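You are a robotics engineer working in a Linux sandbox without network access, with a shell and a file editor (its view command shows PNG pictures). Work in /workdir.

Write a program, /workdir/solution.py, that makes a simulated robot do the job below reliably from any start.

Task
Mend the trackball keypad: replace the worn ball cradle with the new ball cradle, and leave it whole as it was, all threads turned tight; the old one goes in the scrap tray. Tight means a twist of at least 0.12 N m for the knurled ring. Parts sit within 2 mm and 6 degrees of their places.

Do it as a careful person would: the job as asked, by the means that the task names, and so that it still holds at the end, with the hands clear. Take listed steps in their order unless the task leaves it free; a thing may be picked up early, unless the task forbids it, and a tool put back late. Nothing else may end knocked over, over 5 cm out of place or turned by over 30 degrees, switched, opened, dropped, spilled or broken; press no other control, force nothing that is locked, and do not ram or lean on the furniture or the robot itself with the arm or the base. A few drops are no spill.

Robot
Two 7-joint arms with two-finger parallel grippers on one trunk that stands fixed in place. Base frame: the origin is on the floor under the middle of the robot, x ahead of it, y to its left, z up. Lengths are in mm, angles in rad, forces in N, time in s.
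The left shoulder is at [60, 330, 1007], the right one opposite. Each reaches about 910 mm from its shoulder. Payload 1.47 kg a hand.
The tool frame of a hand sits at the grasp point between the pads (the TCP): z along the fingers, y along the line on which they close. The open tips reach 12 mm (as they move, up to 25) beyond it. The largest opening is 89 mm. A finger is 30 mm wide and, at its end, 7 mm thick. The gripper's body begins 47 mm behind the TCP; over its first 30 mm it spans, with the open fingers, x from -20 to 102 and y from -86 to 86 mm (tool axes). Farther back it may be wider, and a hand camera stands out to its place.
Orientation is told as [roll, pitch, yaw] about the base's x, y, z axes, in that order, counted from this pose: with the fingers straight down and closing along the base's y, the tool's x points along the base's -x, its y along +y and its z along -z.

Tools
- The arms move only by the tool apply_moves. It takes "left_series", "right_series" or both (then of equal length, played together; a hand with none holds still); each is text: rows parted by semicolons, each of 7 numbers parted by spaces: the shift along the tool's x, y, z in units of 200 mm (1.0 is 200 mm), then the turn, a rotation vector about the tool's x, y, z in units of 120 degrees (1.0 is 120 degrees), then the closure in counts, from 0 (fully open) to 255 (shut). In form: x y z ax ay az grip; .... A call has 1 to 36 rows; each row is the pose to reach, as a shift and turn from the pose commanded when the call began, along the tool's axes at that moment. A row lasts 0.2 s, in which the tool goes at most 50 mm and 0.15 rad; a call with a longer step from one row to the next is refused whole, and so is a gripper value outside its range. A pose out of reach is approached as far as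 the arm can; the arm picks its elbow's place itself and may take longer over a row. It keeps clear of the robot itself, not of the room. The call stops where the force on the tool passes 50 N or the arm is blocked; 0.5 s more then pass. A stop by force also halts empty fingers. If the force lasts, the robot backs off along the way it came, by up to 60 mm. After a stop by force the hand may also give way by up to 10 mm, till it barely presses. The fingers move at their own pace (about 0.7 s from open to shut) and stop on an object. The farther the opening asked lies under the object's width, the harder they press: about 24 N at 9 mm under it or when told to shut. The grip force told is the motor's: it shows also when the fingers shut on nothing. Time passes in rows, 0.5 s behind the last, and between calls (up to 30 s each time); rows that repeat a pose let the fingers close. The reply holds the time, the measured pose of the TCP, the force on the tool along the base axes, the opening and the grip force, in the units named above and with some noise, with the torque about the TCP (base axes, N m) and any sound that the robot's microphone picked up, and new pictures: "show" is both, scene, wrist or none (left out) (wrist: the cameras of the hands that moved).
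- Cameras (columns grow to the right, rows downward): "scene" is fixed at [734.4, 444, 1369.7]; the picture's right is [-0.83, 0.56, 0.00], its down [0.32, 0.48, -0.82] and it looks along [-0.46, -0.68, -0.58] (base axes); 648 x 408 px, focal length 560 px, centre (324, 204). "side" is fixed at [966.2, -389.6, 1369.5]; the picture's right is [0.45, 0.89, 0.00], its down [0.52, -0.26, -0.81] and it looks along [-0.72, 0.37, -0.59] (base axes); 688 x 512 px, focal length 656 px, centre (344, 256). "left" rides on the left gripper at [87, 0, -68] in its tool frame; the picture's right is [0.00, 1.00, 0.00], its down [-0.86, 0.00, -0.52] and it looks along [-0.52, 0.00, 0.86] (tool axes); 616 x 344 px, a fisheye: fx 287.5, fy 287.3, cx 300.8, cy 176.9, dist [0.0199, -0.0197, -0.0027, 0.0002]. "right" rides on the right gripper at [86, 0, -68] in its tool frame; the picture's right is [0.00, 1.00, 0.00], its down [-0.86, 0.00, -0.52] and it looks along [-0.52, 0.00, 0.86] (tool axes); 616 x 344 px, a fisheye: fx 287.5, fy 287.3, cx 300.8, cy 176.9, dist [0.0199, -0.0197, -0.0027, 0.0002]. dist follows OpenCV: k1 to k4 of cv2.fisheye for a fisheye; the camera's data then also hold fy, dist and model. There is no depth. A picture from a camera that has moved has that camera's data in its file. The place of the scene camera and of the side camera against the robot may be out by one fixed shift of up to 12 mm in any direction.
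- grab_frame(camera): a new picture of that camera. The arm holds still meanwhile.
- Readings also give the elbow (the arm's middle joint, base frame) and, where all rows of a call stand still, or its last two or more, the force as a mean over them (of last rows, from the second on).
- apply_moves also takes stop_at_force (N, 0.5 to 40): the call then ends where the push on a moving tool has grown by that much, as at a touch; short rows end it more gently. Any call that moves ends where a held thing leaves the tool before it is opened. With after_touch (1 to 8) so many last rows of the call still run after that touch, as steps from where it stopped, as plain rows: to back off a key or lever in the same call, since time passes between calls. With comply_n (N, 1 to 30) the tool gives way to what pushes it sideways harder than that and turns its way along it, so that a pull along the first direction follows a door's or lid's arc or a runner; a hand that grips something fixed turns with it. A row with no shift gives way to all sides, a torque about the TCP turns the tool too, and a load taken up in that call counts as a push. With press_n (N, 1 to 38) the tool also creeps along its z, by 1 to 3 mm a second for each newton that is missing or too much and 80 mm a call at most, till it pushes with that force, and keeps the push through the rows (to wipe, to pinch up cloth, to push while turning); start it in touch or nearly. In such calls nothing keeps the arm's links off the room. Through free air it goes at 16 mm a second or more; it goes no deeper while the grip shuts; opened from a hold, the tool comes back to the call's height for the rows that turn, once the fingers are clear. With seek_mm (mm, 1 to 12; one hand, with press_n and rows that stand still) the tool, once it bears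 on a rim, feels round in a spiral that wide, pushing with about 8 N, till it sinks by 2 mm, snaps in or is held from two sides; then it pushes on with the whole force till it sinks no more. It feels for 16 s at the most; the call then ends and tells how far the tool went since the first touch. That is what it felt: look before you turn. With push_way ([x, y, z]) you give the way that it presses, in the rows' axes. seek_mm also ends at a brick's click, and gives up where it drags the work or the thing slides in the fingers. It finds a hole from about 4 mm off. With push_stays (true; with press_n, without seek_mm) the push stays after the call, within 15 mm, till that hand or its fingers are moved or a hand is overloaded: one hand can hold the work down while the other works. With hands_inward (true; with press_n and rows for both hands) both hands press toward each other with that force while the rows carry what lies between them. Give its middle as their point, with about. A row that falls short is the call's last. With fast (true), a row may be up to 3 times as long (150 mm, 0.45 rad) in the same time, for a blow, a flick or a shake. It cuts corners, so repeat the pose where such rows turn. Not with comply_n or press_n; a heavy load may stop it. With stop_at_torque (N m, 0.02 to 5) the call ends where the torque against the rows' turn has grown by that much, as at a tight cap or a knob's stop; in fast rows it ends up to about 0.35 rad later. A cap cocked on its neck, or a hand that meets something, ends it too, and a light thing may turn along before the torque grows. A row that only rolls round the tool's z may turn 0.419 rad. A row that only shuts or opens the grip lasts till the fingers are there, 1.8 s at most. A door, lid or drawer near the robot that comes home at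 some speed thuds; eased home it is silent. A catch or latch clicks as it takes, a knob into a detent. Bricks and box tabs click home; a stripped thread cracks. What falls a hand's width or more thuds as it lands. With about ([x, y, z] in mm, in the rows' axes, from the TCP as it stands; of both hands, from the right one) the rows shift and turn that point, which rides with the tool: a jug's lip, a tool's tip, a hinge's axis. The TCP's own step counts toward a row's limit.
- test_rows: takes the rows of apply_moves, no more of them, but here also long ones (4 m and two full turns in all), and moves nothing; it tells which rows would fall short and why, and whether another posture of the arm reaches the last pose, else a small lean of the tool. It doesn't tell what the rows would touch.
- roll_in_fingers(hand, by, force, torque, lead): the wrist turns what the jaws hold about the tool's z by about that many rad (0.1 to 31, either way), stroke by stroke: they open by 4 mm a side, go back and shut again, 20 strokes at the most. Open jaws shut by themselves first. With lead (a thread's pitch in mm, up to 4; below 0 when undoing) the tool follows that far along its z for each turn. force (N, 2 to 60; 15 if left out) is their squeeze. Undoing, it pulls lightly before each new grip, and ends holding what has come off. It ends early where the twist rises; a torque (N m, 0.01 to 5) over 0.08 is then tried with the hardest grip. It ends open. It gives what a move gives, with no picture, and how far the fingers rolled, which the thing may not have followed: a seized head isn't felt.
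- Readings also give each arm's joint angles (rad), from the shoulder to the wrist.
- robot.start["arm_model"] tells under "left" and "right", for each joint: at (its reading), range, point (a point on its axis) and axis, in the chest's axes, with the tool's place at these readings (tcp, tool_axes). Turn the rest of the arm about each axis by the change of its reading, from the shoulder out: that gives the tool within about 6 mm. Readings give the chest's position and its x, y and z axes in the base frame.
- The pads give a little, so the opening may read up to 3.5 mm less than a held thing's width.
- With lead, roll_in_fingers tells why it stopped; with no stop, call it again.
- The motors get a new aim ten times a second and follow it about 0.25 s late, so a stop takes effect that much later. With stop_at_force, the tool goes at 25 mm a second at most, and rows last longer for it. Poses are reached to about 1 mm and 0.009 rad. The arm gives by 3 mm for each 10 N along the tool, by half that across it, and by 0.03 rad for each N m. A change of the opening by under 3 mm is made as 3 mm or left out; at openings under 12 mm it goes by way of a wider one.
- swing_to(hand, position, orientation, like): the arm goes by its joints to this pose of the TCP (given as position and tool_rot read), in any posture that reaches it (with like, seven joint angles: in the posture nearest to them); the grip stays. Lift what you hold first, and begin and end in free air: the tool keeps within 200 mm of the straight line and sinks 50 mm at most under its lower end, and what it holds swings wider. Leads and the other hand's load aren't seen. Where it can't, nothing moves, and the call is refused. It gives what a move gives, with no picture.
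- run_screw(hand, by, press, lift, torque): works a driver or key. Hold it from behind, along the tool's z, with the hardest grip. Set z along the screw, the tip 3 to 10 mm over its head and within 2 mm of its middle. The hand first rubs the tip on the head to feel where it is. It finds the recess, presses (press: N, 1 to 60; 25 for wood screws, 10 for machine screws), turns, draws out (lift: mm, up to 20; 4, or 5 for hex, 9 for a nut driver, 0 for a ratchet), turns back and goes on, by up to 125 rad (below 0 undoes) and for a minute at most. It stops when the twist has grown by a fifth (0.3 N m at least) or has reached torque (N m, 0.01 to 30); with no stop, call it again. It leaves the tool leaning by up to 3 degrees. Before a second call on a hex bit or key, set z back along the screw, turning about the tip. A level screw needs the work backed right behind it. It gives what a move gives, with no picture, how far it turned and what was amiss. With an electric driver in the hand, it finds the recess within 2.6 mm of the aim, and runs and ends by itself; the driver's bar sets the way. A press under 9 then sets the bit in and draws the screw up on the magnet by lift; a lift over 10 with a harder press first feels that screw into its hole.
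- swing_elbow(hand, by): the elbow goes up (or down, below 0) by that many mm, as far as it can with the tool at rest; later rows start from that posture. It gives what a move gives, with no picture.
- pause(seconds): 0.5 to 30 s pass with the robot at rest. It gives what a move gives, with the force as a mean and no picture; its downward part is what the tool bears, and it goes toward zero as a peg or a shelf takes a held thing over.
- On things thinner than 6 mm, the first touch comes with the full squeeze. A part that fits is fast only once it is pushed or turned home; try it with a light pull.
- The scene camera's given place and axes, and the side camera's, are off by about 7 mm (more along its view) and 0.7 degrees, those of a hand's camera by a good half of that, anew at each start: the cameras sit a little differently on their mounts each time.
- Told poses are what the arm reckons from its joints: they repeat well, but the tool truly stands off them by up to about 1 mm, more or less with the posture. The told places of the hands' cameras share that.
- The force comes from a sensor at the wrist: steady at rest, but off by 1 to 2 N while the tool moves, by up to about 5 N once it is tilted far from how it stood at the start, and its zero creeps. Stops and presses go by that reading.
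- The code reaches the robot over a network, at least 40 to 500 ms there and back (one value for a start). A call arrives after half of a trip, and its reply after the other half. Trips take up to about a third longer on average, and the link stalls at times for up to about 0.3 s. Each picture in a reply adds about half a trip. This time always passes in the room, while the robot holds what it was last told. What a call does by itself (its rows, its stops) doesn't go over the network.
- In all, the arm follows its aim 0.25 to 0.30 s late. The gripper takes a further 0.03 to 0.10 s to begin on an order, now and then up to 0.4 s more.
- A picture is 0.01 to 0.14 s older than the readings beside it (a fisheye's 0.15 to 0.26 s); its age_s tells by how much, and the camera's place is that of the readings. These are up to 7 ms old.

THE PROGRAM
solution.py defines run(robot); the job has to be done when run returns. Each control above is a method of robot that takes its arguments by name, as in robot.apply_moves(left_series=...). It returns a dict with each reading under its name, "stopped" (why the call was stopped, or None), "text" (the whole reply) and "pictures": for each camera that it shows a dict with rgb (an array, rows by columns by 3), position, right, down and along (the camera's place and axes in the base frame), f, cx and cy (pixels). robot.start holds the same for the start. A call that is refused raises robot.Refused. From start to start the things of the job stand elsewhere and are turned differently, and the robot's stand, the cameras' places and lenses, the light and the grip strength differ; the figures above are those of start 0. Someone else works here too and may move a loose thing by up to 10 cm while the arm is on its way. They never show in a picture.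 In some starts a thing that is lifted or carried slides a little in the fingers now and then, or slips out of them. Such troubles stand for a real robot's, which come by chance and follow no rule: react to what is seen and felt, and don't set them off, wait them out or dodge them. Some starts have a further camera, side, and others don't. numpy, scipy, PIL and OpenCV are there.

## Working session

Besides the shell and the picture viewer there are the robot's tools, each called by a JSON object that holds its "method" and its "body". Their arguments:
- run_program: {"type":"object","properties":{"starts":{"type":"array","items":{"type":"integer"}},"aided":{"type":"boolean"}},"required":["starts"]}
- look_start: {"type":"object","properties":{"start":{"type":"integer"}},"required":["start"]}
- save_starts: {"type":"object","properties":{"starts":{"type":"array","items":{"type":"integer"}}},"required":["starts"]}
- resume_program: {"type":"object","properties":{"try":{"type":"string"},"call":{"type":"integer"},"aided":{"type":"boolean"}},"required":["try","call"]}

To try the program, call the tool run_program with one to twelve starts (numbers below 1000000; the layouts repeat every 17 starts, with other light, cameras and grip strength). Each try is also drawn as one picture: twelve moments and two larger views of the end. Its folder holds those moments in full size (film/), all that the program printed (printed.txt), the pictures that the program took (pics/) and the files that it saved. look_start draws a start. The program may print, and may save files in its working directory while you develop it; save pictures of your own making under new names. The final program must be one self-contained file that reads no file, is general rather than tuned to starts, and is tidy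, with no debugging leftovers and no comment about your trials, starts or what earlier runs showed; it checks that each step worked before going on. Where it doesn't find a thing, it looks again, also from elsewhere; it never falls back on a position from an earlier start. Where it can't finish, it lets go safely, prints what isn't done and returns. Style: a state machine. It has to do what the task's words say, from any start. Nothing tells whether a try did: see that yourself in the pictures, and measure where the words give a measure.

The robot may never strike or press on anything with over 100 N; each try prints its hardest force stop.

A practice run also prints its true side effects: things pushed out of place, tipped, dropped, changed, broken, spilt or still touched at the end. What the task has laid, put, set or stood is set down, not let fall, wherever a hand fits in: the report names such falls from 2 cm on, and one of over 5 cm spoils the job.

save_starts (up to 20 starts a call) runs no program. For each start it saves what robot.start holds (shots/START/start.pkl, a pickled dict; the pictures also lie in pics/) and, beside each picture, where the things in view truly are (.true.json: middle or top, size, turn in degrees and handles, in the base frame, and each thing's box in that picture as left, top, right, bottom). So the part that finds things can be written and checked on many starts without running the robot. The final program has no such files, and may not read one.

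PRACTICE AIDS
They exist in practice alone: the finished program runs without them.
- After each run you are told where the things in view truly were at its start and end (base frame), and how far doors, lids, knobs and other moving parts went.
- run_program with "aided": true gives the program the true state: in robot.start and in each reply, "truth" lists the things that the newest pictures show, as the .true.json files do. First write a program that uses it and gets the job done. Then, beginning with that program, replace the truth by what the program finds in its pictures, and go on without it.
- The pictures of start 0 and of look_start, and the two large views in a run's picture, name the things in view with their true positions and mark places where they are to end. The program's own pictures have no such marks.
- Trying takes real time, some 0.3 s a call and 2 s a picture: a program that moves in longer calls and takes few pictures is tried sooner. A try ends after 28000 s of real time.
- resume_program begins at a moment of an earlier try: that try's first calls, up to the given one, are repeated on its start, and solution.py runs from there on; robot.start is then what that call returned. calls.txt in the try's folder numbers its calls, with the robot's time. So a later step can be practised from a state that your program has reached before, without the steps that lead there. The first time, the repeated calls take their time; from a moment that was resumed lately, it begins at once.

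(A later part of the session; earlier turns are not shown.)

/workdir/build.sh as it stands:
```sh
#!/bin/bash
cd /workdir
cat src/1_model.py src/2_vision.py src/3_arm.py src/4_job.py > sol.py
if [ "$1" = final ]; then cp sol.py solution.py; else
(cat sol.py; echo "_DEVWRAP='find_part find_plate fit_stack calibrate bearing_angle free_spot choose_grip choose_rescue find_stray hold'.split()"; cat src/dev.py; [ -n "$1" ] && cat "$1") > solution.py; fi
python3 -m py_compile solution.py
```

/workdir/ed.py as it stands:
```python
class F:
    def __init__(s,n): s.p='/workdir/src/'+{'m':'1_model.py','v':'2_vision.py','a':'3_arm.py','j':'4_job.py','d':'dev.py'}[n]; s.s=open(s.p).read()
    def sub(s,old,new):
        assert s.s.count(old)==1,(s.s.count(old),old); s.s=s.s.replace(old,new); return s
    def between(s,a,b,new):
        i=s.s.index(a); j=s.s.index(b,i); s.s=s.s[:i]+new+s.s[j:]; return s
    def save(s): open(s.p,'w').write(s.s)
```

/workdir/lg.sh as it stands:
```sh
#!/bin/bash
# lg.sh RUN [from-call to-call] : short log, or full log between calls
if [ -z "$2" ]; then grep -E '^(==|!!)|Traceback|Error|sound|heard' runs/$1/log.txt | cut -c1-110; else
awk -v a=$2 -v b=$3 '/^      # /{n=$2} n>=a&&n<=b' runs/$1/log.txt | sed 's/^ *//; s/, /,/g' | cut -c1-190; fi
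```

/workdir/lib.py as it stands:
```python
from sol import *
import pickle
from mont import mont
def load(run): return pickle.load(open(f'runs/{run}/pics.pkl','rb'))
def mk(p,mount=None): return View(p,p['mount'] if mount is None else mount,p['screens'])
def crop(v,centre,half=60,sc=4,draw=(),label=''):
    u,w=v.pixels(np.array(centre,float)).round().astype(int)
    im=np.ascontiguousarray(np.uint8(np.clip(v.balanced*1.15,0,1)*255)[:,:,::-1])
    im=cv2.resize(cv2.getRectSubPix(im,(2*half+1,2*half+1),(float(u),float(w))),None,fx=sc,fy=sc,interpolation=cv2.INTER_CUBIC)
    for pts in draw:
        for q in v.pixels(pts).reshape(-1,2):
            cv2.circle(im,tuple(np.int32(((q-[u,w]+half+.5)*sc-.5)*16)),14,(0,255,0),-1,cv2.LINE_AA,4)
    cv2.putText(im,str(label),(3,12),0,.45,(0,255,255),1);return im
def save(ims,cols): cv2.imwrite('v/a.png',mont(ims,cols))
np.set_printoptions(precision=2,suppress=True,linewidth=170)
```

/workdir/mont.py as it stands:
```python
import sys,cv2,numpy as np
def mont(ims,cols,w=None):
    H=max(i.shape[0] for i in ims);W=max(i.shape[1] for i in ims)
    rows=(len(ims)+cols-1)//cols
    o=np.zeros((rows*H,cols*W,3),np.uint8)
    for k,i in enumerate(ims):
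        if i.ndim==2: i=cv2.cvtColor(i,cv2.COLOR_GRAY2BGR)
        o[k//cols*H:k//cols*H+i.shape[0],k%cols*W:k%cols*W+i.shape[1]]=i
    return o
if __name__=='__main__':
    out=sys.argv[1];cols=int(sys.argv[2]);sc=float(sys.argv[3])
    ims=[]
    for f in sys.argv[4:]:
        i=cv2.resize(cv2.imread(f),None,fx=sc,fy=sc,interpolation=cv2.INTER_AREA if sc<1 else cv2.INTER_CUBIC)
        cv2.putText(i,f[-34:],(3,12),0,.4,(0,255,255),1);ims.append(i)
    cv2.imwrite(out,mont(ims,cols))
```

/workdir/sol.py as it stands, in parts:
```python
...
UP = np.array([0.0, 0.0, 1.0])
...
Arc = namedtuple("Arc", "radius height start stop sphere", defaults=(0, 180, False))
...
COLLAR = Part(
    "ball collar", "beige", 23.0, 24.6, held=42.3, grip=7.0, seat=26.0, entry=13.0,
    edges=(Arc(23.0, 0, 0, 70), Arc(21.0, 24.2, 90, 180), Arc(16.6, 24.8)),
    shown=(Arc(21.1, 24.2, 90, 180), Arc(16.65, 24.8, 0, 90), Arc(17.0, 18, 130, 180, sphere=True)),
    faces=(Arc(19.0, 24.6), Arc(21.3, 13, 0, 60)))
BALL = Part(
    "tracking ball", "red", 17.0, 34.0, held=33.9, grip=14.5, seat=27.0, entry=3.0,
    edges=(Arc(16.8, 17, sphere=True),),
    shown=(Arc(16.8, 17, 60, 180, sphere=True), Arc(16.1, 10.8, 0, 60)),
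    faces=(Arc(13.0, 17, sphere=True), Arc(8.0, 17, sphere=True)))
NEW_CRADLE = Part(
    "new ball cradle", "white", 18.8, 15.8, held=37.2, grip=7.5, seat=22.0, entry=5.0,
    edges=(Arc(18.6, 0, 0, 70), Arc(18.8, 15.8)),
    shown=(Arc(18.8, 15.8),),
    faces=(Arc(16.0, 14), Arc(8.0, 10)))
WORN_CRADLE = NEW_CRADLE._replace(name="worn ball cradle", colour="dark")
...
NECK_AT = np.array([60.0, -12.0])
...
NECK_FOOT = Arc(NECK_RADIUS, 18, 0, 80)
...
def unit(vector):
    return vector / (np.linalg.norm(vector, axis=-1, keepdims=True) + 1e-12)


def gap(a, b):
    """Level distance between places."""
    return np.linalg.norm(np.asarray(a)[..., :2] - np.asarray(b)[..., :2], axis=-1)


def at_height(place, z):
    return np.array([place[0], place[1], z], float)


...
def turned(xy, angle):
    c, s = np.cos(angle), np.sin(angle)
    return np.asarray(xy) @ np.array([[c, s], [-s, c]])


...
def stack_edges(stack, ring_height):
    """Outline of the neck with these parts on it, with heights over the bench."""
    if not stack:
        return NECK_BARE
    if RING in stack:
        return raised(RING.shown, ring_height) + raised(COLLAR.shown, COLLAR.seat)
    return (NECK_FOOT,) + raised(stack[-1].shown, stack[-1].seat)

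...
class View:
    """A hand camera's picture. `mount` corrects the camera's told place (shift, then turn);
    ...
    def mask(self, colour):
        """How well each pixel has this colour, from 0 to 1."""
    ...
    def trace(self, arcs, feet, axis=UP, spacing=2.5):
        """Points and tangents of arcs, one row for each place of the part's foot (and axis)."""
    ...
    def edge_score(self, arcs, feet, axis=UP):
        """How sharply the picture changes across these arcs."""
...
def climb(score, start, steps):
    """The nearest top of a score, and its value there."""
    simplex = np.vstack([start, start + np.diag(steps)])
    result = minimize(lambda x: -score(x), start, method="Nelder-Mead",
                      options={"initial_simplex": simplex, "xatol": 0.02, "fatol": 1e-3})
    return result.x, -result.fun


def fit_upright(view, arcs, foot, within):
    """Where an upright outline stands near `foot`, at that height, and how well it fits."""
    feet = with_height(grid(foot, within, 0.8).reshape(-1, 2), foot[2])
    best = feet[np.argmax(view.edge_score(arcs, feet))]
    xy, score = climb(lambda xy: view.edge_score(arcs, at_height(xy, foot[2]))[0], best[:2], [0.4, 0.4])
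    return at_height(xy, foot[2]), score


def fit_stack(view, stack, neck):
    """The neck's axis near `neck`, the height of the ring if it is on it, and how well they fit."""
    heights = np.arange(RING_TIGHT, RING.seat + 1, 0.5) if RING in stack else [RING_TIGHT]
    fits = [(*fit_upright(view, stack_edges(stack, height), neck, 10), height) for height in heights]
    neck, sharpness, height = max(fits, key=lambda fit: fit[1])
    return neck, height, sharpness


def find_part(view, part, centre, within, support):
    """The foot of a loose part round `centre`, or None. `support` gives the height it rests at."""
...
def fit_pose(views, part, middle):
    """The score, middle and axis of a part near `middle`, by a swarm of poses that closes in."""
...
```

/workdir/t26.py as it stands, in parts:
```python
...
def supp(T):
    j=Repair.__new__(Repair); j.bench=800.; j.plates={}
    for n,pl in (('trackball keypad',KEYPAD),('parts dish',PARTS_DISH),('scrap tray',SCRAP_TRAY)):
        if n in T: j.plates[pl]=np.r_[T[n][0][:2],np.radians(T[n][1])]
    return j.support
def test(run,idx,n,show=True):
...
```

```bash
cd /workdir && ./lg.sh 021_start33 128 175 | grep -v "^pic" | sed 's/ J \[[^]]*\]//' | cut -c1-150; grep -h "calibrate\|INHAND" runs/021_start3[23]/log.txt
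```

```text
# 128 r [445.0,-179.0,899.1] [0.0,0.002,0.126] F [-0.1,-0.2,0.3] Tz 0.01 w 65.2  
# 129 r [478.1,-90.9,898.4] [0.001,0.002,-0.733] F [-0.2,-0.1,0.3] Tz 0.03 w 65.2  
find_plate keypad [494.87,-31.98,4.63] 120 799.80 -> [498.37,-34.98,4.63]
fit_stack () [481.19,-93.7,799.8] -> ([477.26,-91.02,799.8] 18.00 1.53)
# 130 r [441.7,-174.3,872.7] [-0.002,0.0,0.141] F [-0.1,0.0,0.0] Tz 0.02 w 65.2  
find_part new ball cradle [441.43,-173.93,799.8] 130 support -> [441.69,-173.85,799.8]
# 131 r [441.8,-174.2,872.8] [-0.002,0.0,0.141] F [0.0,-0.2,0.1] Tz 0.01 w 50.4  
# 132 r [441.8,-174.3,831.7] [-0.002,0.0,0.141] F [0.2,-0.4,0.1] Tz 0.02 w 50.4  
TRUE ball cradle [443.0,-174.0,808.0] -43.0 0
# 133 r [442.0,-174.0,831.8] [-0.002,0.0,0.141] F [0.0,0.2,0.5] Tz 0.02 w 37.6  
hold new ball cradle [441.69,-173.85,799.8] -> None
TRUE ball cradle [443.0,-174.0,813.0] -43.0 0
# 134 r [441.6,-174.0,837.1] [-0.002,0.0,0.141] F [-0.2,0.1,-0.1] Tz 0.02 w 37.6  
== insert new ball cradle right call 134 t 284.0
TRUE ball cradle [442.0,-173.0,850.0] -43.0 0
# 135 r [441.8,-174.0,874.1] [-0.002,0.0,0.141] F [0.0,-0.2,0.0] Tz 0.02 w 37.6  
TRUE ball cradle [478.0,-91.0,850.0] -93.0 0
# 136 r [477.9,-91.4,873.4] [-0.004,-0.003,-0.73] F [-0.1,-0.1,0.2] Tz 0.02 w 37.6  
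INHAND new ball cradle [-0.84,-0.58,-0.56] tilt 1.4 SLID
!! TROUBLE the new ball cradle has slid in the fingers call 136
== recover new ball cradle right call 136 t 288.9
== set_down new ball cradle right call 136 t 288.9
free_spot [477.91,-92.35,841.96] (.) False -> [564.0,-312.0,799.8]
# 137 r [477.8,-91.4,873.3] [-0.004,-0.003,-0.728] F [-0.1,-0.1,-0.1] Tz 0.02 w 37.6  
TRUE ball cradle [564.0,-311.0,850.0] -64.0 0
# 138 r [563.4,-310.9,873.7] [0.0,0.004,-0.22] F [-0.2,0.0,0.2] Tz 0.01 w 37.6  
INHAND new ball cradle [0.7,-0.22,0.0] tilt 1.8 
# 139 r [563.6,-310.9,873.7] [0.0,0.004,-0.22] F [-0.1,0.1,-0.1] Tz 0.01 w 37.6  
TRUE ball cradle [565.0,-311.0,814.0] -64.0 0
# 140 r [564.1,-311.4,837.3] [0.0,0.004,-0.22] F [-0.2,0.0,-0.1] Tz 0.02 w 37.6  
TRUE ball cradle [565.0,-311.0,808.0] -64.0 0
# 141 r [564.3,-311.1,831.8] [0.0,0.004,-0.22] F [-0.2,-0.3,0.7] Tz 0.01 w 37.6 stopped in row 12: F 
# 142 r [564.3,-311.1,831.8] [0.0,0.004,-0.22] F [0.0,0.0,0.0] Tz 0.02 w 47.6  
== verify new ball cradle right call 142 t 303.4
# 143 r [563.8,-311.4,873.0] [0.0,0.0,-0.211] F [-0.3,-0.2,0.1] Tz 0.01 w 65.6  
find_part new ball cradle [563.86,-311.82,799.8] 130 support -> [563.81,-311.05,799.8]
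== fetch new ball cradle right call 143 t 304.9
# 144 r [563.7,-311.4,872.9] [0.0,0.0,-0.211] F [-0.2,-0.2,0.0] Tz 0.02 w 65.6  
find_part new ball cradle [563.81,-311.05,799.8] 130 support -> [564.06,-311.04,799.8]
bearing_angle [564.06,-311.04,799.8] -> 0.96
choose_grip new ball cradle [564.06,-311.04,799.8] [477.26,-91.02,799.8] -> (0.25 1.25 0.00)
# 145 r [563.7,-311.3,899.3] [0.0,0.0,-0.213] F [-0.3,0.1,0.2] Tz 0.01 w 65.6  
# 146 r [476.8,-90.7,898.7] [-0.001,0.0,-0.729] F [-0.2,-0.4,0.4] Tz 0.02 w 65.6  
find_plate keypad [494.45,-32.3,4.63] 120 799.80 -> [499.45,-33.8,4.63]
fit_stack () [482.26,-92.52,799.8] -> ([478.19,-90.97,799.8] 18.00 1.50)
# 147 r [528.3,-311.3,898.5] [0.002,-0.005,-0.208] F [-0.2,-0.2,0.2] Tz 0.01 w 65.6  
# 148 r [564.0,-311.1,872.6] [0.0,-0.005,-0.209] F [-0.3,-0.3,0.3] Tz 0.02 w 65.6  
# 149 r [564.0,-311.1,872.7] [0.0,-0.005,-0.211] F [-0.1,-0.1,0.3] Tz 0.02 w 65.6  
find_part new ball cradle [564.06,-311.04,799.8] 130 support -> [564.09,-310.84,799.8]
# 150 r [564.1,-311.2,872.7] [0.005,0.0,-0.211] F [-0.3,-0.1,0.2] Tz 0.02 w 50.4  
# 151 r [563.8,-310.7,831.0] [0.005,0.002,-0.209] F [0.1,-0.2,0.1] Tz 0.02 w 50.4  
# 152 r [563.9,-311.0,832.2] [0.005,0.002,-0.209] F [0.0,-0.3,0.3] Tz 0.01 w 37.6  
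hold new ball cradle [564.09,-310.84,799.8] -> None
TRUE ball cradle [565.0,-311.0,813.0] -64.0 0
# 153 r [563.9,-310.9,836.6] [0.005,0.002,-0.209] F [-0.2,-0.3,-0.1] Tz 0.02 w 37.6  
== insert new ball cradle right call 153 t 323.2
TRUE ball cradle [565.0,-310.0,851.0] -64.0 0
# 154 r [564.1,-310.7,875.0] [0.005,0.002,-0.209] F [-0.2,0.0,0.0] Tz 0.01 w 37.6  
TRUE ball cradle [479.0,-90.0,850.0] -94.0 0
# 155 r [478.1,-90.2,873.9] [0.002,0.0,-0.735] F [0.0,-0.3,-0.1] Tz 0.02 w 37.6  
INHAND new ball cradle [-1.17,0.25,-0.25] tilt 1.5 SLID
!! TROUBLE the new ball cradle has slid in the fingers call 155
== recover new ball cradle right call 155 t 330.5
== set_down new ball cradle right call 155 t 330.5
free_spot [479.34,-90.9,841.75] (.) False -> [452.0,-336.0,799.8]
# 156 r [478.2,-90.4,873.9] [0.002,-0.002,-0.735] F [-0.1,-0.3,0.1] Tz 0.01 w 37.6  
TRUE ball cradle [451.0,-336.0,851.0] -67.0 0
# 157 r [450.0,-335.5,874.4] [0.0,-0.002,-0.267] F [-0.2,0.2,-0.1] Tz 0.01 w 37.6  
INHAND new ball cradle [0.41,-0.11,0.0] tilt 1.3 
TRUE ball cradle [452.0,-336.0,850.0] -67.0 0
# 158 r [450.7,-336.4,874.5] [0.0,-0.002,-0.267] F [-0.1,-0.1,-0.1] Tz 0.02 w 37.6  
TRUE ball cradle [452.0,-336.0,815.0] -67.0 0
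# 159 r [451.0,-335.7,838.7] [0.0,-0.002,-0.267] F [-0.4,-0.1,0.1] Tz 0.01 w 37.6  
TRUE ball cradle [453.0,-336.0,808.0] -67.0 0
# 160 r [451.4,-335.7,832.2] [0.0,-0.002,-0.267] F [-0.2,0.0,0.5] Tz 0.02 w 37.6 stopped in row 12: F 
# 161 r [451.4,-335.7,832.2] [0.0,-0.002,-0.267] F [-0.1,0.1,0.3] Tz 0.02 w 47.6  
== verify new ball cradle right call 161 t 345.5
# 162 r [452.7,-335.8,872.7] [0.0,-0.002,-0.267] F [-0.3,-0.1,-0.1] Tz 0.01 w 65.6  
find_part new ball cradle [452.44,-335.84,799.8] 130 support -> [451.75,-335.57,799.8]
== fetch new ball cradle right call 162 t 346.9
# 163 r [452.7,-335.8,872.6] [0.0,-0.002,-0.267] F [-0.4,-0.1,0.2] Tz 0.01 w 65.6  
find_part new ball cradle [451.75,-335.57,799.8] 130 support -> [451.64,-335.57,799.8]
bearing_angle [451.64,-335.57,799.8] -> 0.92
choose_grip new ball cradle [451.64,-335.57,799.8] [478.19,-90.97,799.8] -> (0.25 1.25 0.00)
# 164 r [451.9,-335.0,898.8] [0.0,-0.003,-0.267] F [-0.3,0.0,0.1] Tz 0.01 w 65.6  
# 165 r [478.4,-90.2,898.1] [-0.002,0.0,-0.731] F [-0.1,-0.2,0.3] Tz 0.02 w 65.6  
find_plate keypad [495.37,-32.24,4.63] 120 799.80 -> [498.87,-33.74,4.63]
fit_stack () [481.69,-92.47,799.8] -> ([478.17,-90.66,799.8] 18.00 1.52)
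# 166 r [451.6,-336.0,873.0] [-0.001,0.0,-0.264] F [-0.1,-0.1,0.5] Tz 0.02 w 65.6  
find_part new ball cradle [451.64,-335.57,799.8] 130 support -> [451.94,-335.67,799.8]
# 167 r [451.6,-335.9,873.1] [-0.001,0.0,-0.264] F [-0.2,0.1,0.2] Tz 0.02 w 50.4  
# 168 r [451.8,-335.7,831.6] [-0.001,0.0,-0.264] F [-0.2,0.0,0.3] Tz 0.02 w 50.4  
# 169 r [451.7,-335.8,831.8] [-0.001,0.0,-0.264] F [-0.2,-0.2,0.7] Tz 0.02 w 37.6  
hold new ball cradle [451.94,-335.67,799.8] -> None
TRUE ball cradle [452.0,-336.0,813.0] -67.0 0
# 170 r [451.7,-335.9,837.0] [-0.001,0.0,-0.264] F [-0.1,-0.1,0.3] Tz 0.02 w 37.6  
== insert new ball cradle right call 170 t 361.3
TRUE ball cradle [452.0,-336.0,850.0] -67.0 0
# 171 r [451.6,-335.7,873.5] [-0.001,0.0,-0.264] F [0.0,-0.1,0.0] Tz 0.01 w 37.6  
TRUE ball cradle [479.0,-90.0,850.0] -94.0 0
# 172 r [478.1,-90.5,873.6] [0.0,-0.002,-0.733] F [-0.2,0.1,0.2] Tz 0.02 w 37.6  
INHAND new ball cradle [-1.14,-0.1,0.0] tilt 0.1 
TRUE ball cradle [478.0,-89.0,837.0] -94.0 0
# 173 r [477.8,-89.5,860.5] [-0.002,-0.002,-0.733] F [-0.3,0.0,0.2] Tz 0.02 w 37.6  
# 174 r [477.9,-89.5,860.9] [0.0,-0.002,-0.733] F [-0.2,-0.1,0.3] Tz 0.01 w 37.6  
TRUE ball cradle [478.0,-89.0,830.0] -94.0 0
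# 175 r [477.4,-89.5,853.8] [-0.002,-0.002,-0.733] F [-0.2,-0.2,0.4] Tz 0.02 w 37.6 stopped in row 14: F 
   calibrate .. .. [681.67, 36.91, 800.4] -> ([0.53, -3.73, -3.62, -0.01, -0.0, 0.01] [674.97, 32.76, 800.4] 0.97)
   INHAND knurled ring [0.36, -1.06, 0.0] tilt 0.4 
   INHAND ball collar [0.79, 0.18, 0.0] tilt 0.2 
   INHAND tracking ball [-0.46, -0.55, 0.0] tilt 0.2 
   calibrate .. .. [675.34, 33.53, 800.4] -> ([1.74, 0.32, 3.44, -0.01, 0.0, 0.0] [675.24, 34.21, 800.4] 0.34)
   INHAND worn ball cradle [-1.31, 0.34, 0.0] tilt 0.0 
   INHAND new ball cradle [-1.05, 0.32, 0.0] tilt 0.1 
   INHAND tracking ball [-0.1, 0.06, 0.0] tilt 0.4 
   INHAND ball collar [1.29, 0.1, 0.13] tilt 0.7 SLID
   INHAND ball collar [-0.26, 0.15, 0.0] tilt 0.7 
   INHAND ball collar [-0.0, 0.01, 0.0] tilt 0.4 
   INHAND knurled ring [0.33, 0.06, 0.0] tilt 0.3 
   calibrate .. .. [483.82, -91.53, 799.8] -> ([3.27, -2.04, 0.2, -0.01, 0.0, 0.0] [477.72, -91.21, 799.8] 0.61)
   INHAND knurled ring [0.25, -0.44, 0.0] tilt 0.2 
   INHAND ball collar [0.14, -0.11, 0.0] tilt 0.2 
   INHAND tracking ball [-0.14, -0.15, 0.0] tilt 0.2 
   INHAND worn ball cradle [0.2, 0.42, 0.0] tilt 0.1 
   INHAND new ball cradle [-0.84, -0.58, -0.56] tilt 1.4 SLID
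   INHAND new ball cradle [0.7, -0.22, 0.0] tilt 1.8 
   INHAND new ball cradle [-1.17, 0.25, -0.25] tilt 1.5 SLID
   INHAND new ball cradle [0.41, -0.11, 0.0] tilt 1.3 
   INHAND new ball cradle [-1.14, -0.1, 0.0] tilt 0.1 
   INHAND tracking ball [0.8, 0.4, 0.0] tilt 0.2 
   INHAND ball collar [0.14, 0.24, 0.0] tilt 0.3 
   INHAND knurled ring [0.24, 0.19, 0.0] tilt 0.2 
```

```bash
cd /workdir && grep -H "SLID" runs/01[2-7]*/log.txt runs/021*/log.txt | sed 's/runs.//; s/.log.txt: */ /' | cut -c1-120; cat > t29.py <<'E'
from lib import *
P=load('021_start31'); v=mk(P[48]); seat=np.array([685.87,6.94,827.14])
f,s=fit_upright(v,BALL.shown,seat,6); print(f,s)
ims=[crop(v,seat+17*UP,60,4,[v.trace(BALL.shown,f)[0]],'%.2f'%s)]
P=load('021_start32')
for i,p in enumerate(P):
    if p['tag'] in('fetch196','fetch215'):
        v=mk(p); n,h,s=fit_stack(v,[NEW_CRADLE,BALL],np.array([676,34.,800.4])); print(i,n,s,p['point'])
        ims.append(crop(v,n+40*UP,60,4,[v.trace(stack_edges([NEW_CRADLE,BALL],18),n)[0]],'%.2f'%s))
save(ims,3)
E
python3 t29.py
```

```text
013_start14 INHAND ball collar [0.22, 0.06, -2.1] tilt 0.7 SLID
013_start9 INHAND ball collar [-3.15, -0.62, 2.3] tilt 2.0 SLID
014_start2 INHAND knurled ring [-1.54, -0.28, -0.43] tilt 0.1 SLID
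014_start5 INHAND ball collar [-3.37, 0.2, 1.63] tilt 2.7 SLID
014_start6 INHAND ball collar [0.09, 0.4, -3.96] tilt 0.9 SLID
015_start12 INHAND tracking ball [-2.25, 0.21, 6.05] tilt 0.1 SLID
015_start16 INHAND worn ball cradle [-0.53, -0.12, -0.71] tilt 1.9 SLID
021_start31 INHAND ball collar [0.92, 0.13, 0.47] tilt 0.9 SLID
021_start32 INHAND ball collar [1.29, 0.1, 0.13] tilt 0.7 SLID
021_start33 INHAND new ball cradle [-0.84, -0.58, -0.56] tilt 1.4 SLID
021_start33 INHAND new ball cradle [-1.17, 0.25, -0.25] tilt 1.5 SLID
[682.59   6.39 827.14] 2.1838079619071826
45 [675.23  34.85 800.4 ] 1.9114492757556938 [675.97  34.48 876.12]
51 [676.8  34.4 800.4] 1.8463433218643541 [675.11  34.89 876.92]
```

View /workdir/v/a.png

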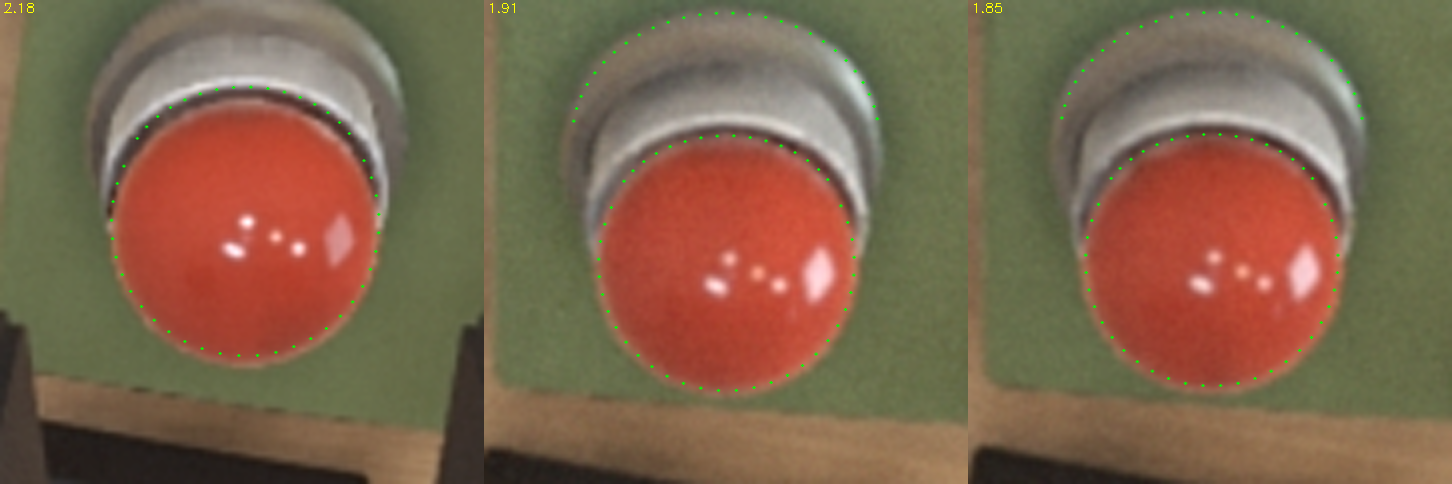

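```bash
cd /workdir && cat > t30.py <<'E'
from lib import *
import glob,os
for r in sorted(os.path.basename(d) for d in glob.glob('runs/021*')+glob.glob('runs/014*')):
    P=load(r); out=[]
    for i,p in enumerate(P):
        T=p['truth']
        if p['part'] or 'tracking ball' not in T or 'ball collar' not in T: continue
        b=np.array(T['tracking ball'][0]); 
        if abs(b[2]-844)>1 or gap(b,T['ball collar'][0])<30 or gap(p['point'],b)>10 or p['point'][2]>885: continue
        v=mk(p); arcs=[Arc(16.8,17,60,180,sphere=True)]
        best=max((climb(lambda x:v.edge_score(arcs,x)[0],b-17*UP+d,[.5,.5,.5]) for d in ([0,0,0],[-1.5,0,3],[1.5,0,-3])),key=lambda f:f[1])
        out.append('%s%d %s age %.2f'%(p['tag'][:1],i,(best[0]+17*UP-b).round(1),p.get('age_s',-1)))
    print(r,' | '.join(out))
E
python3 t30.py; grep -h calibrate runs/021*/log.txt
```

```text
014_start10 f21 [-1.9 -0.8  1.6] age 0.20 | v37 [-0.6 -0.4  1.2] age 0.19 | f39 [-0.6 -0.2  0.9] age 0.19
014_start2 f20 [-0.1 -0.9  2.6] age 0.16 | v35 [0.5 0.3 2.2] age 0.17 | f37 [0.6 0.6 2.1] age 0.18
014_start5 f20 [0.6 1.2 3.3] age 0.23 | v35 [0.9 0.2 3. ] age 0.25 | f37 [1.1 0.7 3. ] age 0.23
014_start6 f20 [ 0.3 -0.7  2. ] age 0.24 | v52 [ 0.8 -0.2  1. ] age 0.22 | f54 [ 0.9 -0.8  1.2] age 0.25
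014_start7 f20 [ 0.2 -0.6  2.2] age 0.19 | v35 [-0.1  0.   1.9] age 0.20 | f37 [ 0.5 -0.2  2.1] age 0.19
014_start8 f20 [-0.9 -0.8  2. ] age 0.20 | v35 [-0.1 -0.3  0.8] age 0.20 | f37 [ 0.4 -0.7  0.9] age 0.18
021_start28 f20 [-2.2 -0.   2.7] age 0.16 | v35 [-0.2 -0.   0.6] age 0.17 | f37 [-0.6 -0.2  1.2] age 0.16
021_start30 f20 [ 0.3 -1.6  1.3] age 0.23 | v36 [0.8 0.1 0.4] age 0.24 | f38 [0.7 0.2 0.9] age 0.23
021_start31 f25 [-1.1 -1.1  1.8] age 0.23 | v48 [-1.5 -0.2 -0.3] age 0.22 | f53 [-0.6 -0.2  2. ] age 0.22
021_start32 f20 [-2.3 -1.   2.5] age 0.23 | v43 [-1.2  0.5  0.9] age 0.23 | f45 [-0.6  0.7  1.8] age 0.23 | f51 [-0.1  0.   3.2] age 0.24
021_start33 f20 [-1.7 -0.5  1.6] age 0.23 | v47 [-1.7 -0.2  1. ] age 0.20 | f49 [-2.   0.1  1.4] age 0.21
   calibrate .. .. [625.5, -88.72, 800.19] -> ([-0.63, -0.76, -2.34, -0.0, 0.01, 0.0] [621.43, -90.25, 800.19] 0.80)
   calibrate .. .. [571.8, -118.88, 799.54] -> ([0.23, 3.45, 2.38, 0.0, 0.0, 0.0] [570.66, -119.21, 799.54] 0.45)
   calibrate .. .. [689.4, 13.2, 800.14] -> ([-1.52, -0.82, 2.44, 0.0, 0.0, -0.0] [684.7, 7.93, 800.14] 0.98)
   calibrate .. .. [695.24, 10.43, 800.14] -> ([-1.56, -3.73, -2.25, -0.01, -0.0, 0.01] [686.15, 8.05, 800.14] 0.82)
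   calibrate .. .. [681.67, 36.91, 800.4] -> ([0.53, -3.73, -3.62, -0.01, -0.0, 0.01] [674.97, 32.76, 800.4] 0.97)
   calibrate .. .. [675.34, 33.53, 800.4] -> ([1.74, 0.32, 3.44, -0.01, 0.0, 0.0] [675.24, 34.21, 800.4] 0.34)
   calibrate .. .. [483.82, -91.53, 799.8] -> ([3.27, -2.04, 0.2, -0.01, 0.0, 0.0] [477.72, -91.21, 799.8] 0.61)
```

```bash
cd /workdir && cat > t31.py <<'E'
from lib import *
import glob,os
C={'cur':stack_edges([NEW_CRADLE,BALL],18),
   'ball17':(NECK_FOOT,Arc(17.05,44,60,180,sphere=True)),
   'ball17+rim':(NECK_FOOT,Arc(17.05,44,60,180,sphere=True),Arc(17.3,37.8,0,60)),
   'ball17+in':(NECK_FOOT,Arc(17.05,44,60,180,sphere=True),Arc(16.1,37.8,0,60)),
   'ballonly':(Arc(17.05,44,40,180,sphere=True),),}
rows=[];sh=[]
for r in sorted(os.path.basename(d) for d in glob.glob('runs/021*')+glob.glob('runs/01[345]*')):
    P=load(r); ref=[];got=[]
    for i,p in enumerate(P):
        T=p['truth']
        if p['part'] or p['cam']!='right' or 'ball cradle' not in T or not p['tag'].startswith('fetch'): continue
        c,b,k=(np.array(T[n][0]) for n in('ball cradle','tracking ball','ball collar'))
        if abs(c[2]-830)>1 or gap(p['point'],c)>10 or p['point'][2]>885: continue
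        v=mk(p); n0=at_height(c,800); rad=unit(at_height(n0-v.eye,0)); R=np.array([rad[:2],[-rad[1],rad[0]]])
        if gap(b,c)>5: ref.append(R@(fit_stack(v,[NEW_CRADLE],n0)[0]-n0)[:2])
        elif gap(k,c)<5: ref.append(R@(fit_stack(v,[NEW_CRADLE,BALL,COLLAR],n0)[0]-n0)[:2])
        else: got.append([np.r_[R@(f[0]-n0)[:2],f[1]] for f in (fit_upright(v,a,n0,8) for a in C.values())])
    for g in got:
        if ref: g=np.array(g); rows.append(g[:,:2]-np.mean(ref,0)); sh.append(g[:,2]); print(r,np.array(ref).round(1).tolist(),rows[-1].round(1).tolist())
rows=np.array(rows)
for k,m,s,h in zip(C,rows.mean(0),rows.std(0),np.min(sh,0)): print(k,m,s,h)
E
python3 t31.py
```

```text
013_start1 [[1.1, 0.4], [0.9, 0.3]] [[1.3, 0.1], [1.3, 0.1], [0.9, 0.0], [1.3, 0.1], [1.2, -0.1]]
013_start14 [[-2.1, -0.1], [-1.2, 0.2]] [[1.0, -0.1], [0.8, -0.2], [0.7, -0.2], [1.0, -0.1], [1.2, 0.1]]
013_start15 [[-2.5, 0.2], [-0.1, 0.1], [-0.4, -0.3], [-1.8, 0.5]] [[0.6, -1.0], [0.5, -1.0], [0.1, -1.0], [0.5, -1.0], [0.6, -0.8]]
013_start15 [[-2.5, 0.2], [-0.1, 0.1], [-0.4, -0.3], [-1.8, 0.5]] [[-0.1, -0.6], [-0.4, -0.6], [-0.5, -0.7], [-0.1, -0.6], [0.1, -0.4]]
013_start15 [[-2.5, 0.2], [-0.1, 0.1], [-0.4, -0.3], [-1.8, 0.5]] [[1.0, -0.0], [0.7, -0.1], [0.6, -0.1], [1.0, -0.0], [1.7, 0.2]]
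013_start3 [[1.4, 0.1], [0.2, 0.2]] [[-0.3, 0.1], [-0.6, 0.1], [-0.8, 0.0], [-0.4, 0.1], [-0.2, -0.2]]
013_start9 [[-0.4, 0.3], [-0.1, 0.3]] [[0.2, -0.3], [-0.2, -0.3], [-0.3, -0.3], [0.2, -0.3], [0.3, -0.3]]
014_start10 [[-0.3, -0.0], [-0.3, 0.7]] [[0.4, -0.2], [0.3, -0.2], [0.0, -0.2], [0.4, -0.2], [0.2, -0.3]]
014_start2 [[1.4, 0.1], [1.8, 0.3]] [[0.3, 0.0], [0.0, -0.0], [-0.1, -0.0], [0.3, 0.0], [0.6, 0.1]]
014_start5 [[3.1, 0.1], [3.1, -0.7]] [[-0.2, 1.0], [-0.4, 1.0], [-0.6, 0.9], [-0.2, 0.9], [0.2, 0.9]]
014_start6 [[0.7, -0.6], [1.6, -0.4]] [[0.2, -0.5], [-0.1, -0.5], [-0.3, -0.5], [0.1, -0.5], [0.1, -0.4]]
014_start7 [[1.3, -0.9], [0.7, -1.1]] [[0.5, 0.6], [0.3, 0.6], [0.1, 0.5], [0.5, 0.6], [0.7, 0.7]]
014_start8 [[0.7, -0.5], [0.8, -0.3]] [[0.1, -0.4], [-0.1, -0.4], [-0.4, -0.5], [0.1, -0.4], [-0.1, -0.5]]
015_start12 [[-1.0, -0.5], [-1.0, -0.1], [-0.9, -0.7]] [[0.8, 0.5], [0.5, 0.5], [0.3, 0.4], [0.7, 0.4], [0.5, 0.3]]
021_start28 [[-1.3, -0.1], [-0.3, 0.0]] [[1.0, -0.1], [0.9, -0.1], [0.5, -0.1], [1.0, -0.1], [1.0, -0.1]]
021_start30 [[0.5, -1.5], [0.4, -1.2]] [[0.7, 1.5], [0.4, 1.5], [0.3, 1.5], [0.7, 1.5], [0.9, 1.4]]
021_start31 [[-1.1, 0.2], [-1.6, 0.5]] [[2.2, -0.0], [2.2, 0.0], [1.7, -0.1], [2.2, -0.0], [2.2, -0.3]]
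021_start32 [[0.3, 1.4], [0.6, 0.5]] [[0.3, -0.2], [-0.1, -0.3], [-0.2, -0.3], [0.2, -0.2], [0.7, -0.0]]
021_start32 [[0.3, 1.4], [0.6, 0.5]] [[1.7, -1.0], [1.3, -1.1], [1.2, -1.1], [0.6, -1.3], [2.5, -0.8]]
021_start33 [[-1.5, -0.4], [-0.6, -0.2]] [[0.3, 0.7], [0.1, 0.7], [-0.1, 0.7], [0.3, 0.7], [0.2, 0.8]]
cur [0.6  0.01] [0.62 0.59] 1.8282351118991318
ball17 [ 0.38 -0.02] [0.66 0.61] 1.8588373965085412
ball17+rim [ 0.14 -0.05] [0.62 0.6 ] 1.9318780919743834
ball17+in [ 0.52 -0.02] [0.57 0.61] 1.8418469790608734
ballonly [0.73 0.01] [0.71 0.56] 2.0841886373045724
```

```bash
cd /workdir && cat > e1.py <<'E'
from ed import F
F('m').sub("shown=(Arc(16.8, 17, 60, 180, sphere=True), Arc(16.1, 10.8, 0, 60)),","shown=(Arc(17.05, 17, 60, 180, sphere=True), Arc(17.3, 10.8, 0, 60)),").save()
F('a').sub('''        steady = abs(level[0]) < 1.5 and np.linalg.norm(free[:3]) < 3.0 and abs(free[3] * tilts) < 4.5
''','''        steady = np.linalg.norm(free[:3]) < (3.0 if abs(level[0]) < 1.5 else 1.8) and abs(free[3] * tilts) < 4.5
''').save()
E
python3 e1.py && ./build.sh && python3 t29.py; cat > t32.py <<'E'
from lib import *
import glob,os
ims=[]
for r in ['021_start28','021_start30','021_start31','021_start32','021_start33','014_start5','014_start10','015_start12']:
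    P=load(r); got=set()
    for i,p in enumerate(P):
        T=p['truth']
        if 'worn ball cradle' not in T: continue
        c=np.array(T['worn ball cradle'][0])
        if gap(p['point'],c)>10 or p['point'][2]>885: continue
        k='hand' if p['part']=='worn ball cradle' else 'tray' if c[2]<815 else 'neck' if gap(T['tracking ball'][0],c)>20 and not p['part'] else None
        if k in(None,'hand') or k in got: continue
        got.add(k); v=mk(p); a=crop(v,c,50,2,label=r[4:]+k)
        m=View(p,p['mount'],p['screens']); m.__dict__['balanced']=np.dstack([v.mask('dark')]*3)/1.15
        ims+= [a,crop(m,c,50,2)]
save(ims,8)
E
python3 t32.py
```

```text
[683.67   6.66 827.14] 2.2948421688686698
45 [674.79  34.58 800.4 ] 2.018030385108638 [675.97  34.48 876.12]
51 [676.36  34.21 800.4 ] 1.9763638231125293 [675.11  34.89 876.92]
```

View /workdir/v/a.png

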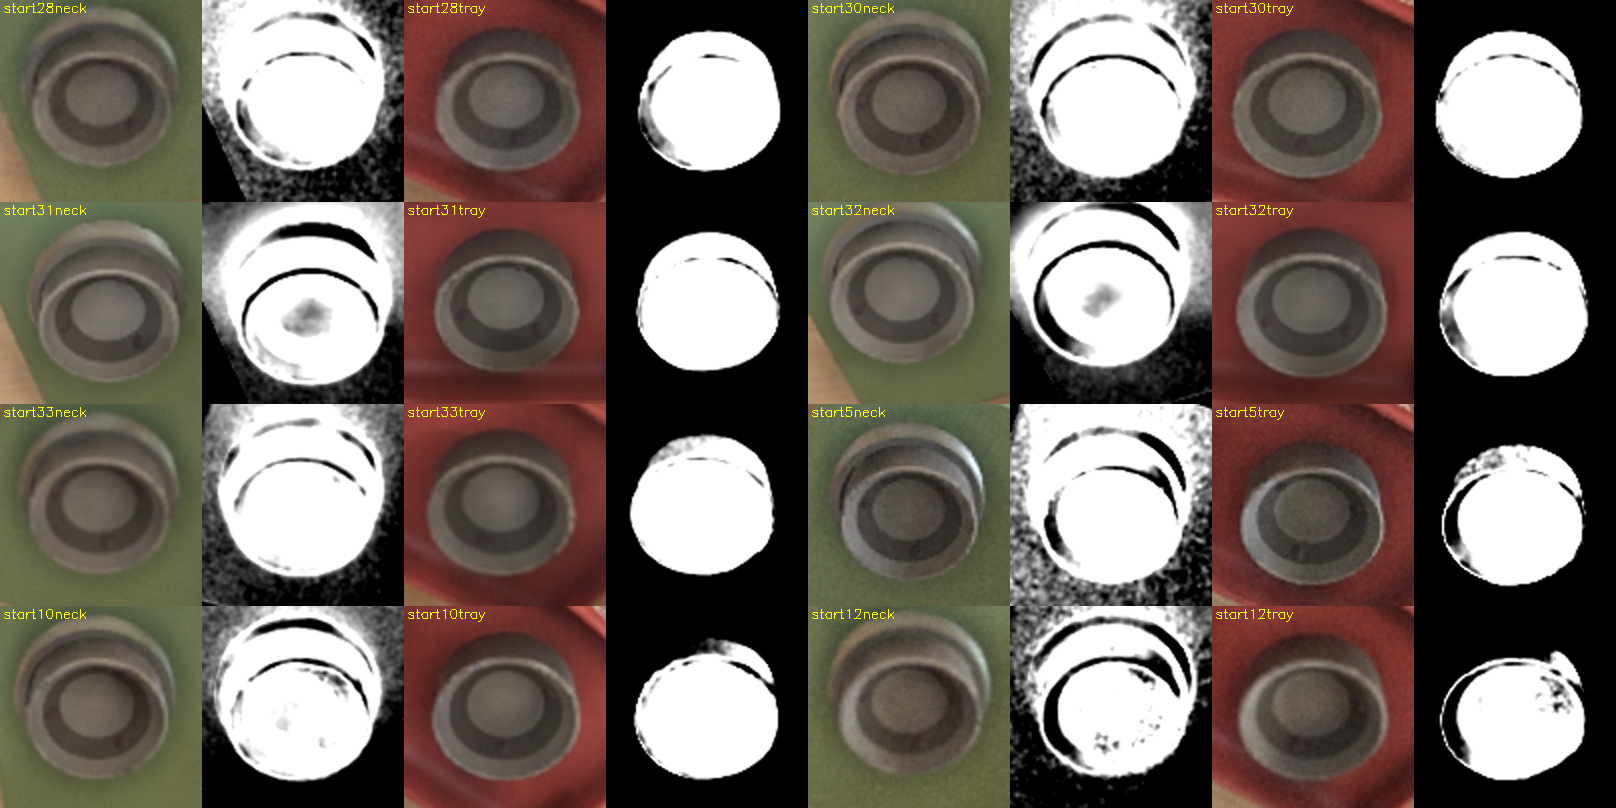

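```bash
cd /workdir && cat > e1.py <<'E'
from ed import F
F('m').sub('''"dark": ((-999, 999), (-1, 0.3), (0.07, 0.42)),''','''"dark": ((-999, 999), (-1, 0.32), (0.07, 0.47)),''').save()
F('v').sub('''            mask = 1.0
''','''            mask = 1 - self.mask("green") if colour == "dark" else 1.0      # green in shadow is dull too
''').save()
E
python3 e1.py && ./build.sh && python3 t32.py; for r in 020_start13 020_start16; do echo $r; grep -E "^==|DROP|find_stray|!!" runs/$r/log.txt | sed -n '/DROP worn/,$p' | head -12 | cut -c1-150; grep -E "DROP|pic " runs/$r/log.txt | grep -A4 "DROP worn"; done
```

```text
020_start13
DROP worn ball cradle ([571.0, -120.0, 830.0], -90.0, 0)
!! TROUBLE dropped call 194
== recover worn ball cradle right call 194 t 485.6
== rescue worn ball cradle right call 195 t 487.0
   find_stray .. worn ball cradle [572.78, -99.0, 800.25] 90 support -> None
   find_stray .. worn ball cradle [647.72, 220.68, 810.15] 90 support -> None
   find_stray .. worn ball cradle [573.17, -114.17, 828.15] 90 support -> None
   find_stray .. worn ball cradle [601.56, 216.87, 810.15] 90 support -> None
   find_stray .. worn ball cradle [701.24, -271.55, 814.15] 90 support -> None
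   find_stray .. worn ball cradle [661.24, -276.55, 814.15] 90 support -> None
   find_stray .. worn ball cradle [797.1, -56.24, 810.15] 90 support -> None
   find_stray .. worn ball cradle [797.1, -121.24, 810.15] 90 support -> None
DROP worn ball cradle ([571.0, -120.0, 830.0], -90.0, 0)
   pic 46
   pic 47
   pic 48
   pic 49
020_start16
DROP worn ball cradle ([479.0, -89.0, 830.0], -92.0, 0)
!! TROUBLE dropped call 128
== recover worn ball cradle right call 128 t 308.0
== rescue worn ball cradle right call 129 t 309.4
   find_stray .. worn ball cradle [480.06, -69.33, 799.78] 90 support -> None
   find_stray .. worn ball cradle [686.47, -9.12, 809.68] 90 support -> None
   find_stray .. worn ball cradle [695.65, -74.21, 809.68] 90 support -> None
!! TROUBLE the views of the keypad don't agree call 149
== recover worn ball cradle left call 149 t 376.0
== rescue worn ball cradle left call 149 t 376.0
   find_stray .. worn ball cradle [480.06, -69.33, 799.78] 90 support -> None
   find_stray .. worn ball cradle [685.79, -7.88, 809.68] 90 support -> None
DROP worn ball cradle ([479.0, -89.0, 830.0], -92.0, 0)
   pic 30
   pic 31
   pic 32
   pic 33
```

View /workdir/v/a.png

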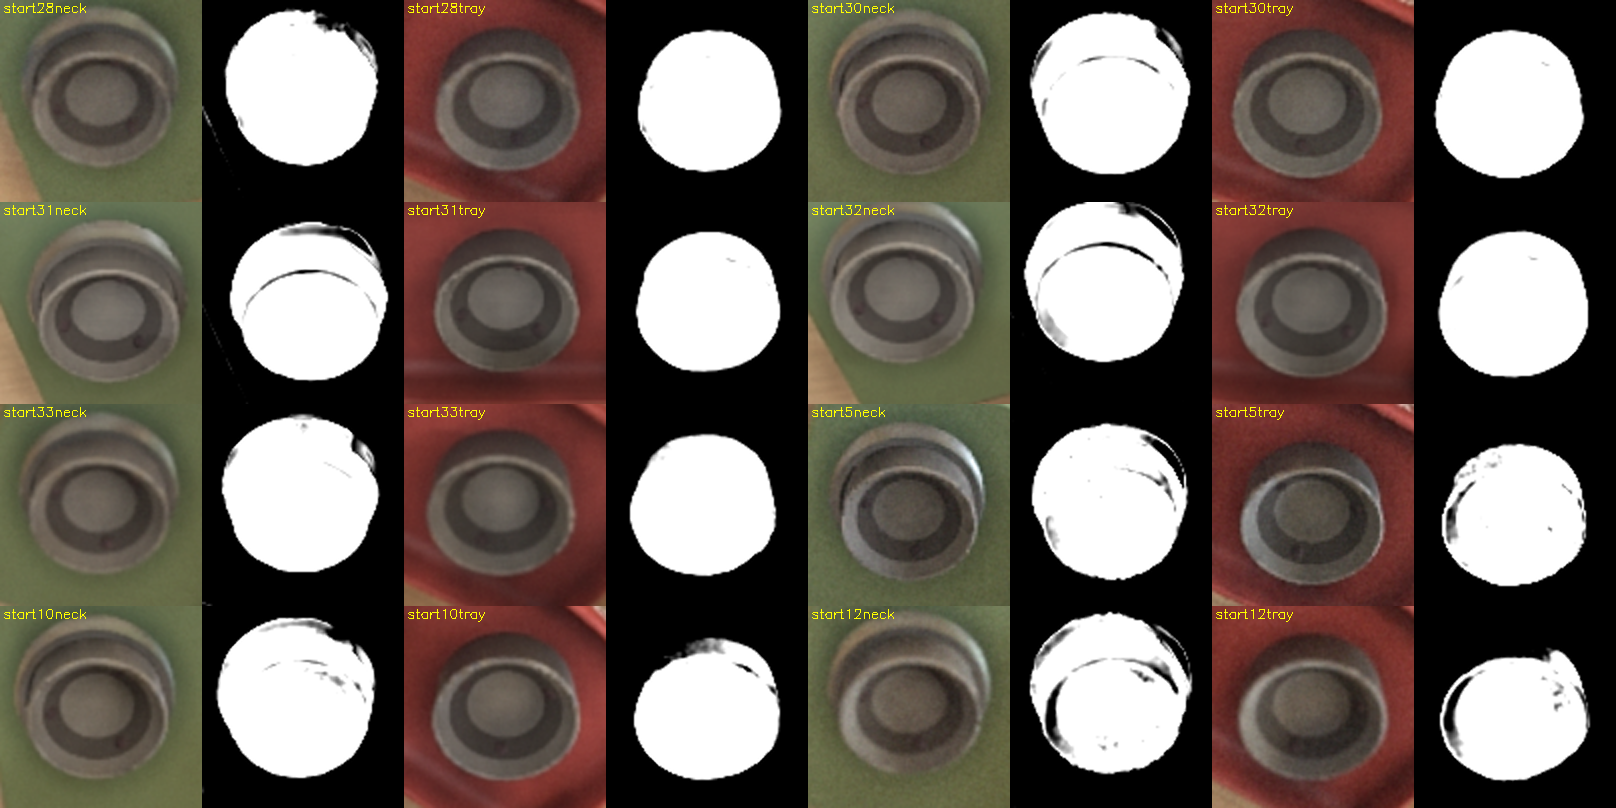

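```bash
cd /workdir && cat > t33.py <<'E'
from t26 import *
for r,i in (('020_start13',46),('020_start16',30)):
    P=load(r); test(r,range(i,i+3),'worn ball cradle')
# bare neck single views
for r in ['021_start28','021_start30','021_start31','021_start32','021_start33']:
    P=load(r)
    for i,p in enumerate(P):
        T=p['truth']
        if 'worn ball cradle' not in T or p['part'] or not p['tag'].startswith('fetch'): continue
        k=T['trackball keypad']; n=at_height(np.array(k[0][:2])+turned(NECK_AT,np.radians(k[1])),800)
        if gap(p['point'],n)>10 or p['point'][2]>885 or gap(T['ball cradle'][0],n)<10: continue
        v=mk(p); bare=gap(T['worn ball cradle'][0],n)>10
        if not bare and gap(T['tracking ball'][0],n)<10: continue
        s,m,a=fit_pose([v],WORN_CRADLE,n+28*UP)
        print(r,i,'bare' if bare else 'worn','find',find_part(v,WORN_CRADLE,n,60,supp(T)),'pose %.2f'%s,(m-n).round(1),a.round(2),'| bare %.2f worn %.2f'%(fit_stack(v,[],n)[2],fit_stack(v,[WORN_CRADLE],n)[2]))
E
python3 t33.py
```

```text
start13 46 cradle | OK 2.24 (flip 2.25) err [-0.   2.3  1.5] tilt 7/0 ; OK 1.12 (flip 1.21) err [-6.4  7.4 16.4] tilt 123/0 ; 1.30@[580  -6 842] 2s
start16 30 cradle | OK 2.34 (flip 2.34) err [-1.1  0.9 -4.4] tilt 19/0 ; 1.12@[468 -81 852] ; 1.23@[474  16 861] 2s
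021_start28 23 worn find [624.82 -90.57 818.  ] pose 2.51 [-8.2 -1.4 37.5] [-0.4   0.03  0.91] | bare 1.17 worn 1.52
021_start28 27 bare find [616.22 -91.94 818.  ] pose 2.34 [-9.9 -2.6 36.3] [-0.66 -0.15  0.74] | bare 1.56 worn 1.12
021_start30 23 worn find [ 573.85 -120.4   818.  ] pose 2.35 [-1.8 -0.7 34.5] [-0.07  0.04 -1.  ] | bare 1.18 worn 1.65
021_start30 28 bare find [ 566.28 -117.16  818.  ] pose 2.52 [-5.1  4.2 34.5] [ 0.42 -0.44 -0.8 ] | bare 1.60 worn 1.16
021_start31 28 worn find [694.3    8.09 818.  ] pose 2.44 [-2.5  3.9 38.8] [-0.14  0.03 -0.99] | bare 1.18 worn 1.62
021_start31 29 worn find [692.8    8.63 818.  ] pose 2.50 [-0.9  3.1 34.3] [-0.05  0.04 -1.  ] | bare 1.19 worn 1.69
021_start31 30 worn find [690.86  11.58 818.  ] pose 2.53 [-3.4  1.7 34.5] [-0.17 -0.01 -0.99] | bare 1.16 worn 1.63
021_start31 36 worn find [690.9    6.74 818.  ] pose 2.56 [-4.7  1.6 36. ] [-0.03  0.02 -1.  ] | bare 1.20 worn 1.54
021_start31 40 bare find [681.51   6.13 818.  ] pose 2.35 [-9.6 -4.8 34.6] [ 0.51 -0.04 -0.86] | bare 1.66 worn 1.15
021_start32 23 worn find [674.17  31.19 818.  ] pose 2.48 [-6.7 -0.1 34.8] [-0.04  0.04 -1.  ] | bare 1.22 worn 1.67
021_start32 24 worn find None pose 2.24 [-8.4  1.2 39.1] [-0.3  -0.18  0.94] | bare 1.20 worn 1.58
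021_start32 25 worn find [678.98  32.82 818.  ] pose 2.32 [-4.9 -4.4 36.4] [0.05 0.06 1.  ] | bare 1.19 worn 1.57
021_start32 26 worn find [678.39  33.74 818.  ] pose 2.56 [ 0.6 -4.4 32.8] [ 0.05 -0.07 -1.  ] | bare 1.29 worn 1.62
021_start32 31 worn find [678.11  32.37 818.  ] pose 2.36 [-5.5  2.3 38.6] [-0.13  0.09 -0.99] | bare 1.19 worn 1.67
021_start32 35 bare find [672.05  34.77 818.  ] pose 2.27 [-4.8  2.3 29.5] [ 0.07  0.06 -1.  ] | bare 1.59 worn 1.14
021_start33 23 worn find None pose 2.37 [-4.9 -1.7 35.4] [-0.13  0.   -0.99] | bare 1.20 worn 1.50
021_start33 27 bare find [473.71 -87.65 818.  ] pose 2.16 [-6.4  4.9 35. ] [-0.43  0.51  0.75] | bare 1.53 worn 1.11
021_start33 33 bare find [474.77 -87.73 818.  ] pose 2.13 [-4.8  4.8 30. ] [ 0.38 -0.19 -0.91] | bare 1.51 worn 1.10
021_start33 39 bare find [474.59 -87.24 818.  ] pose 2.12 [-5.7  7.  34.5] [-0.38  0.2   0.91] | bare 1.52 worn 1.11
```

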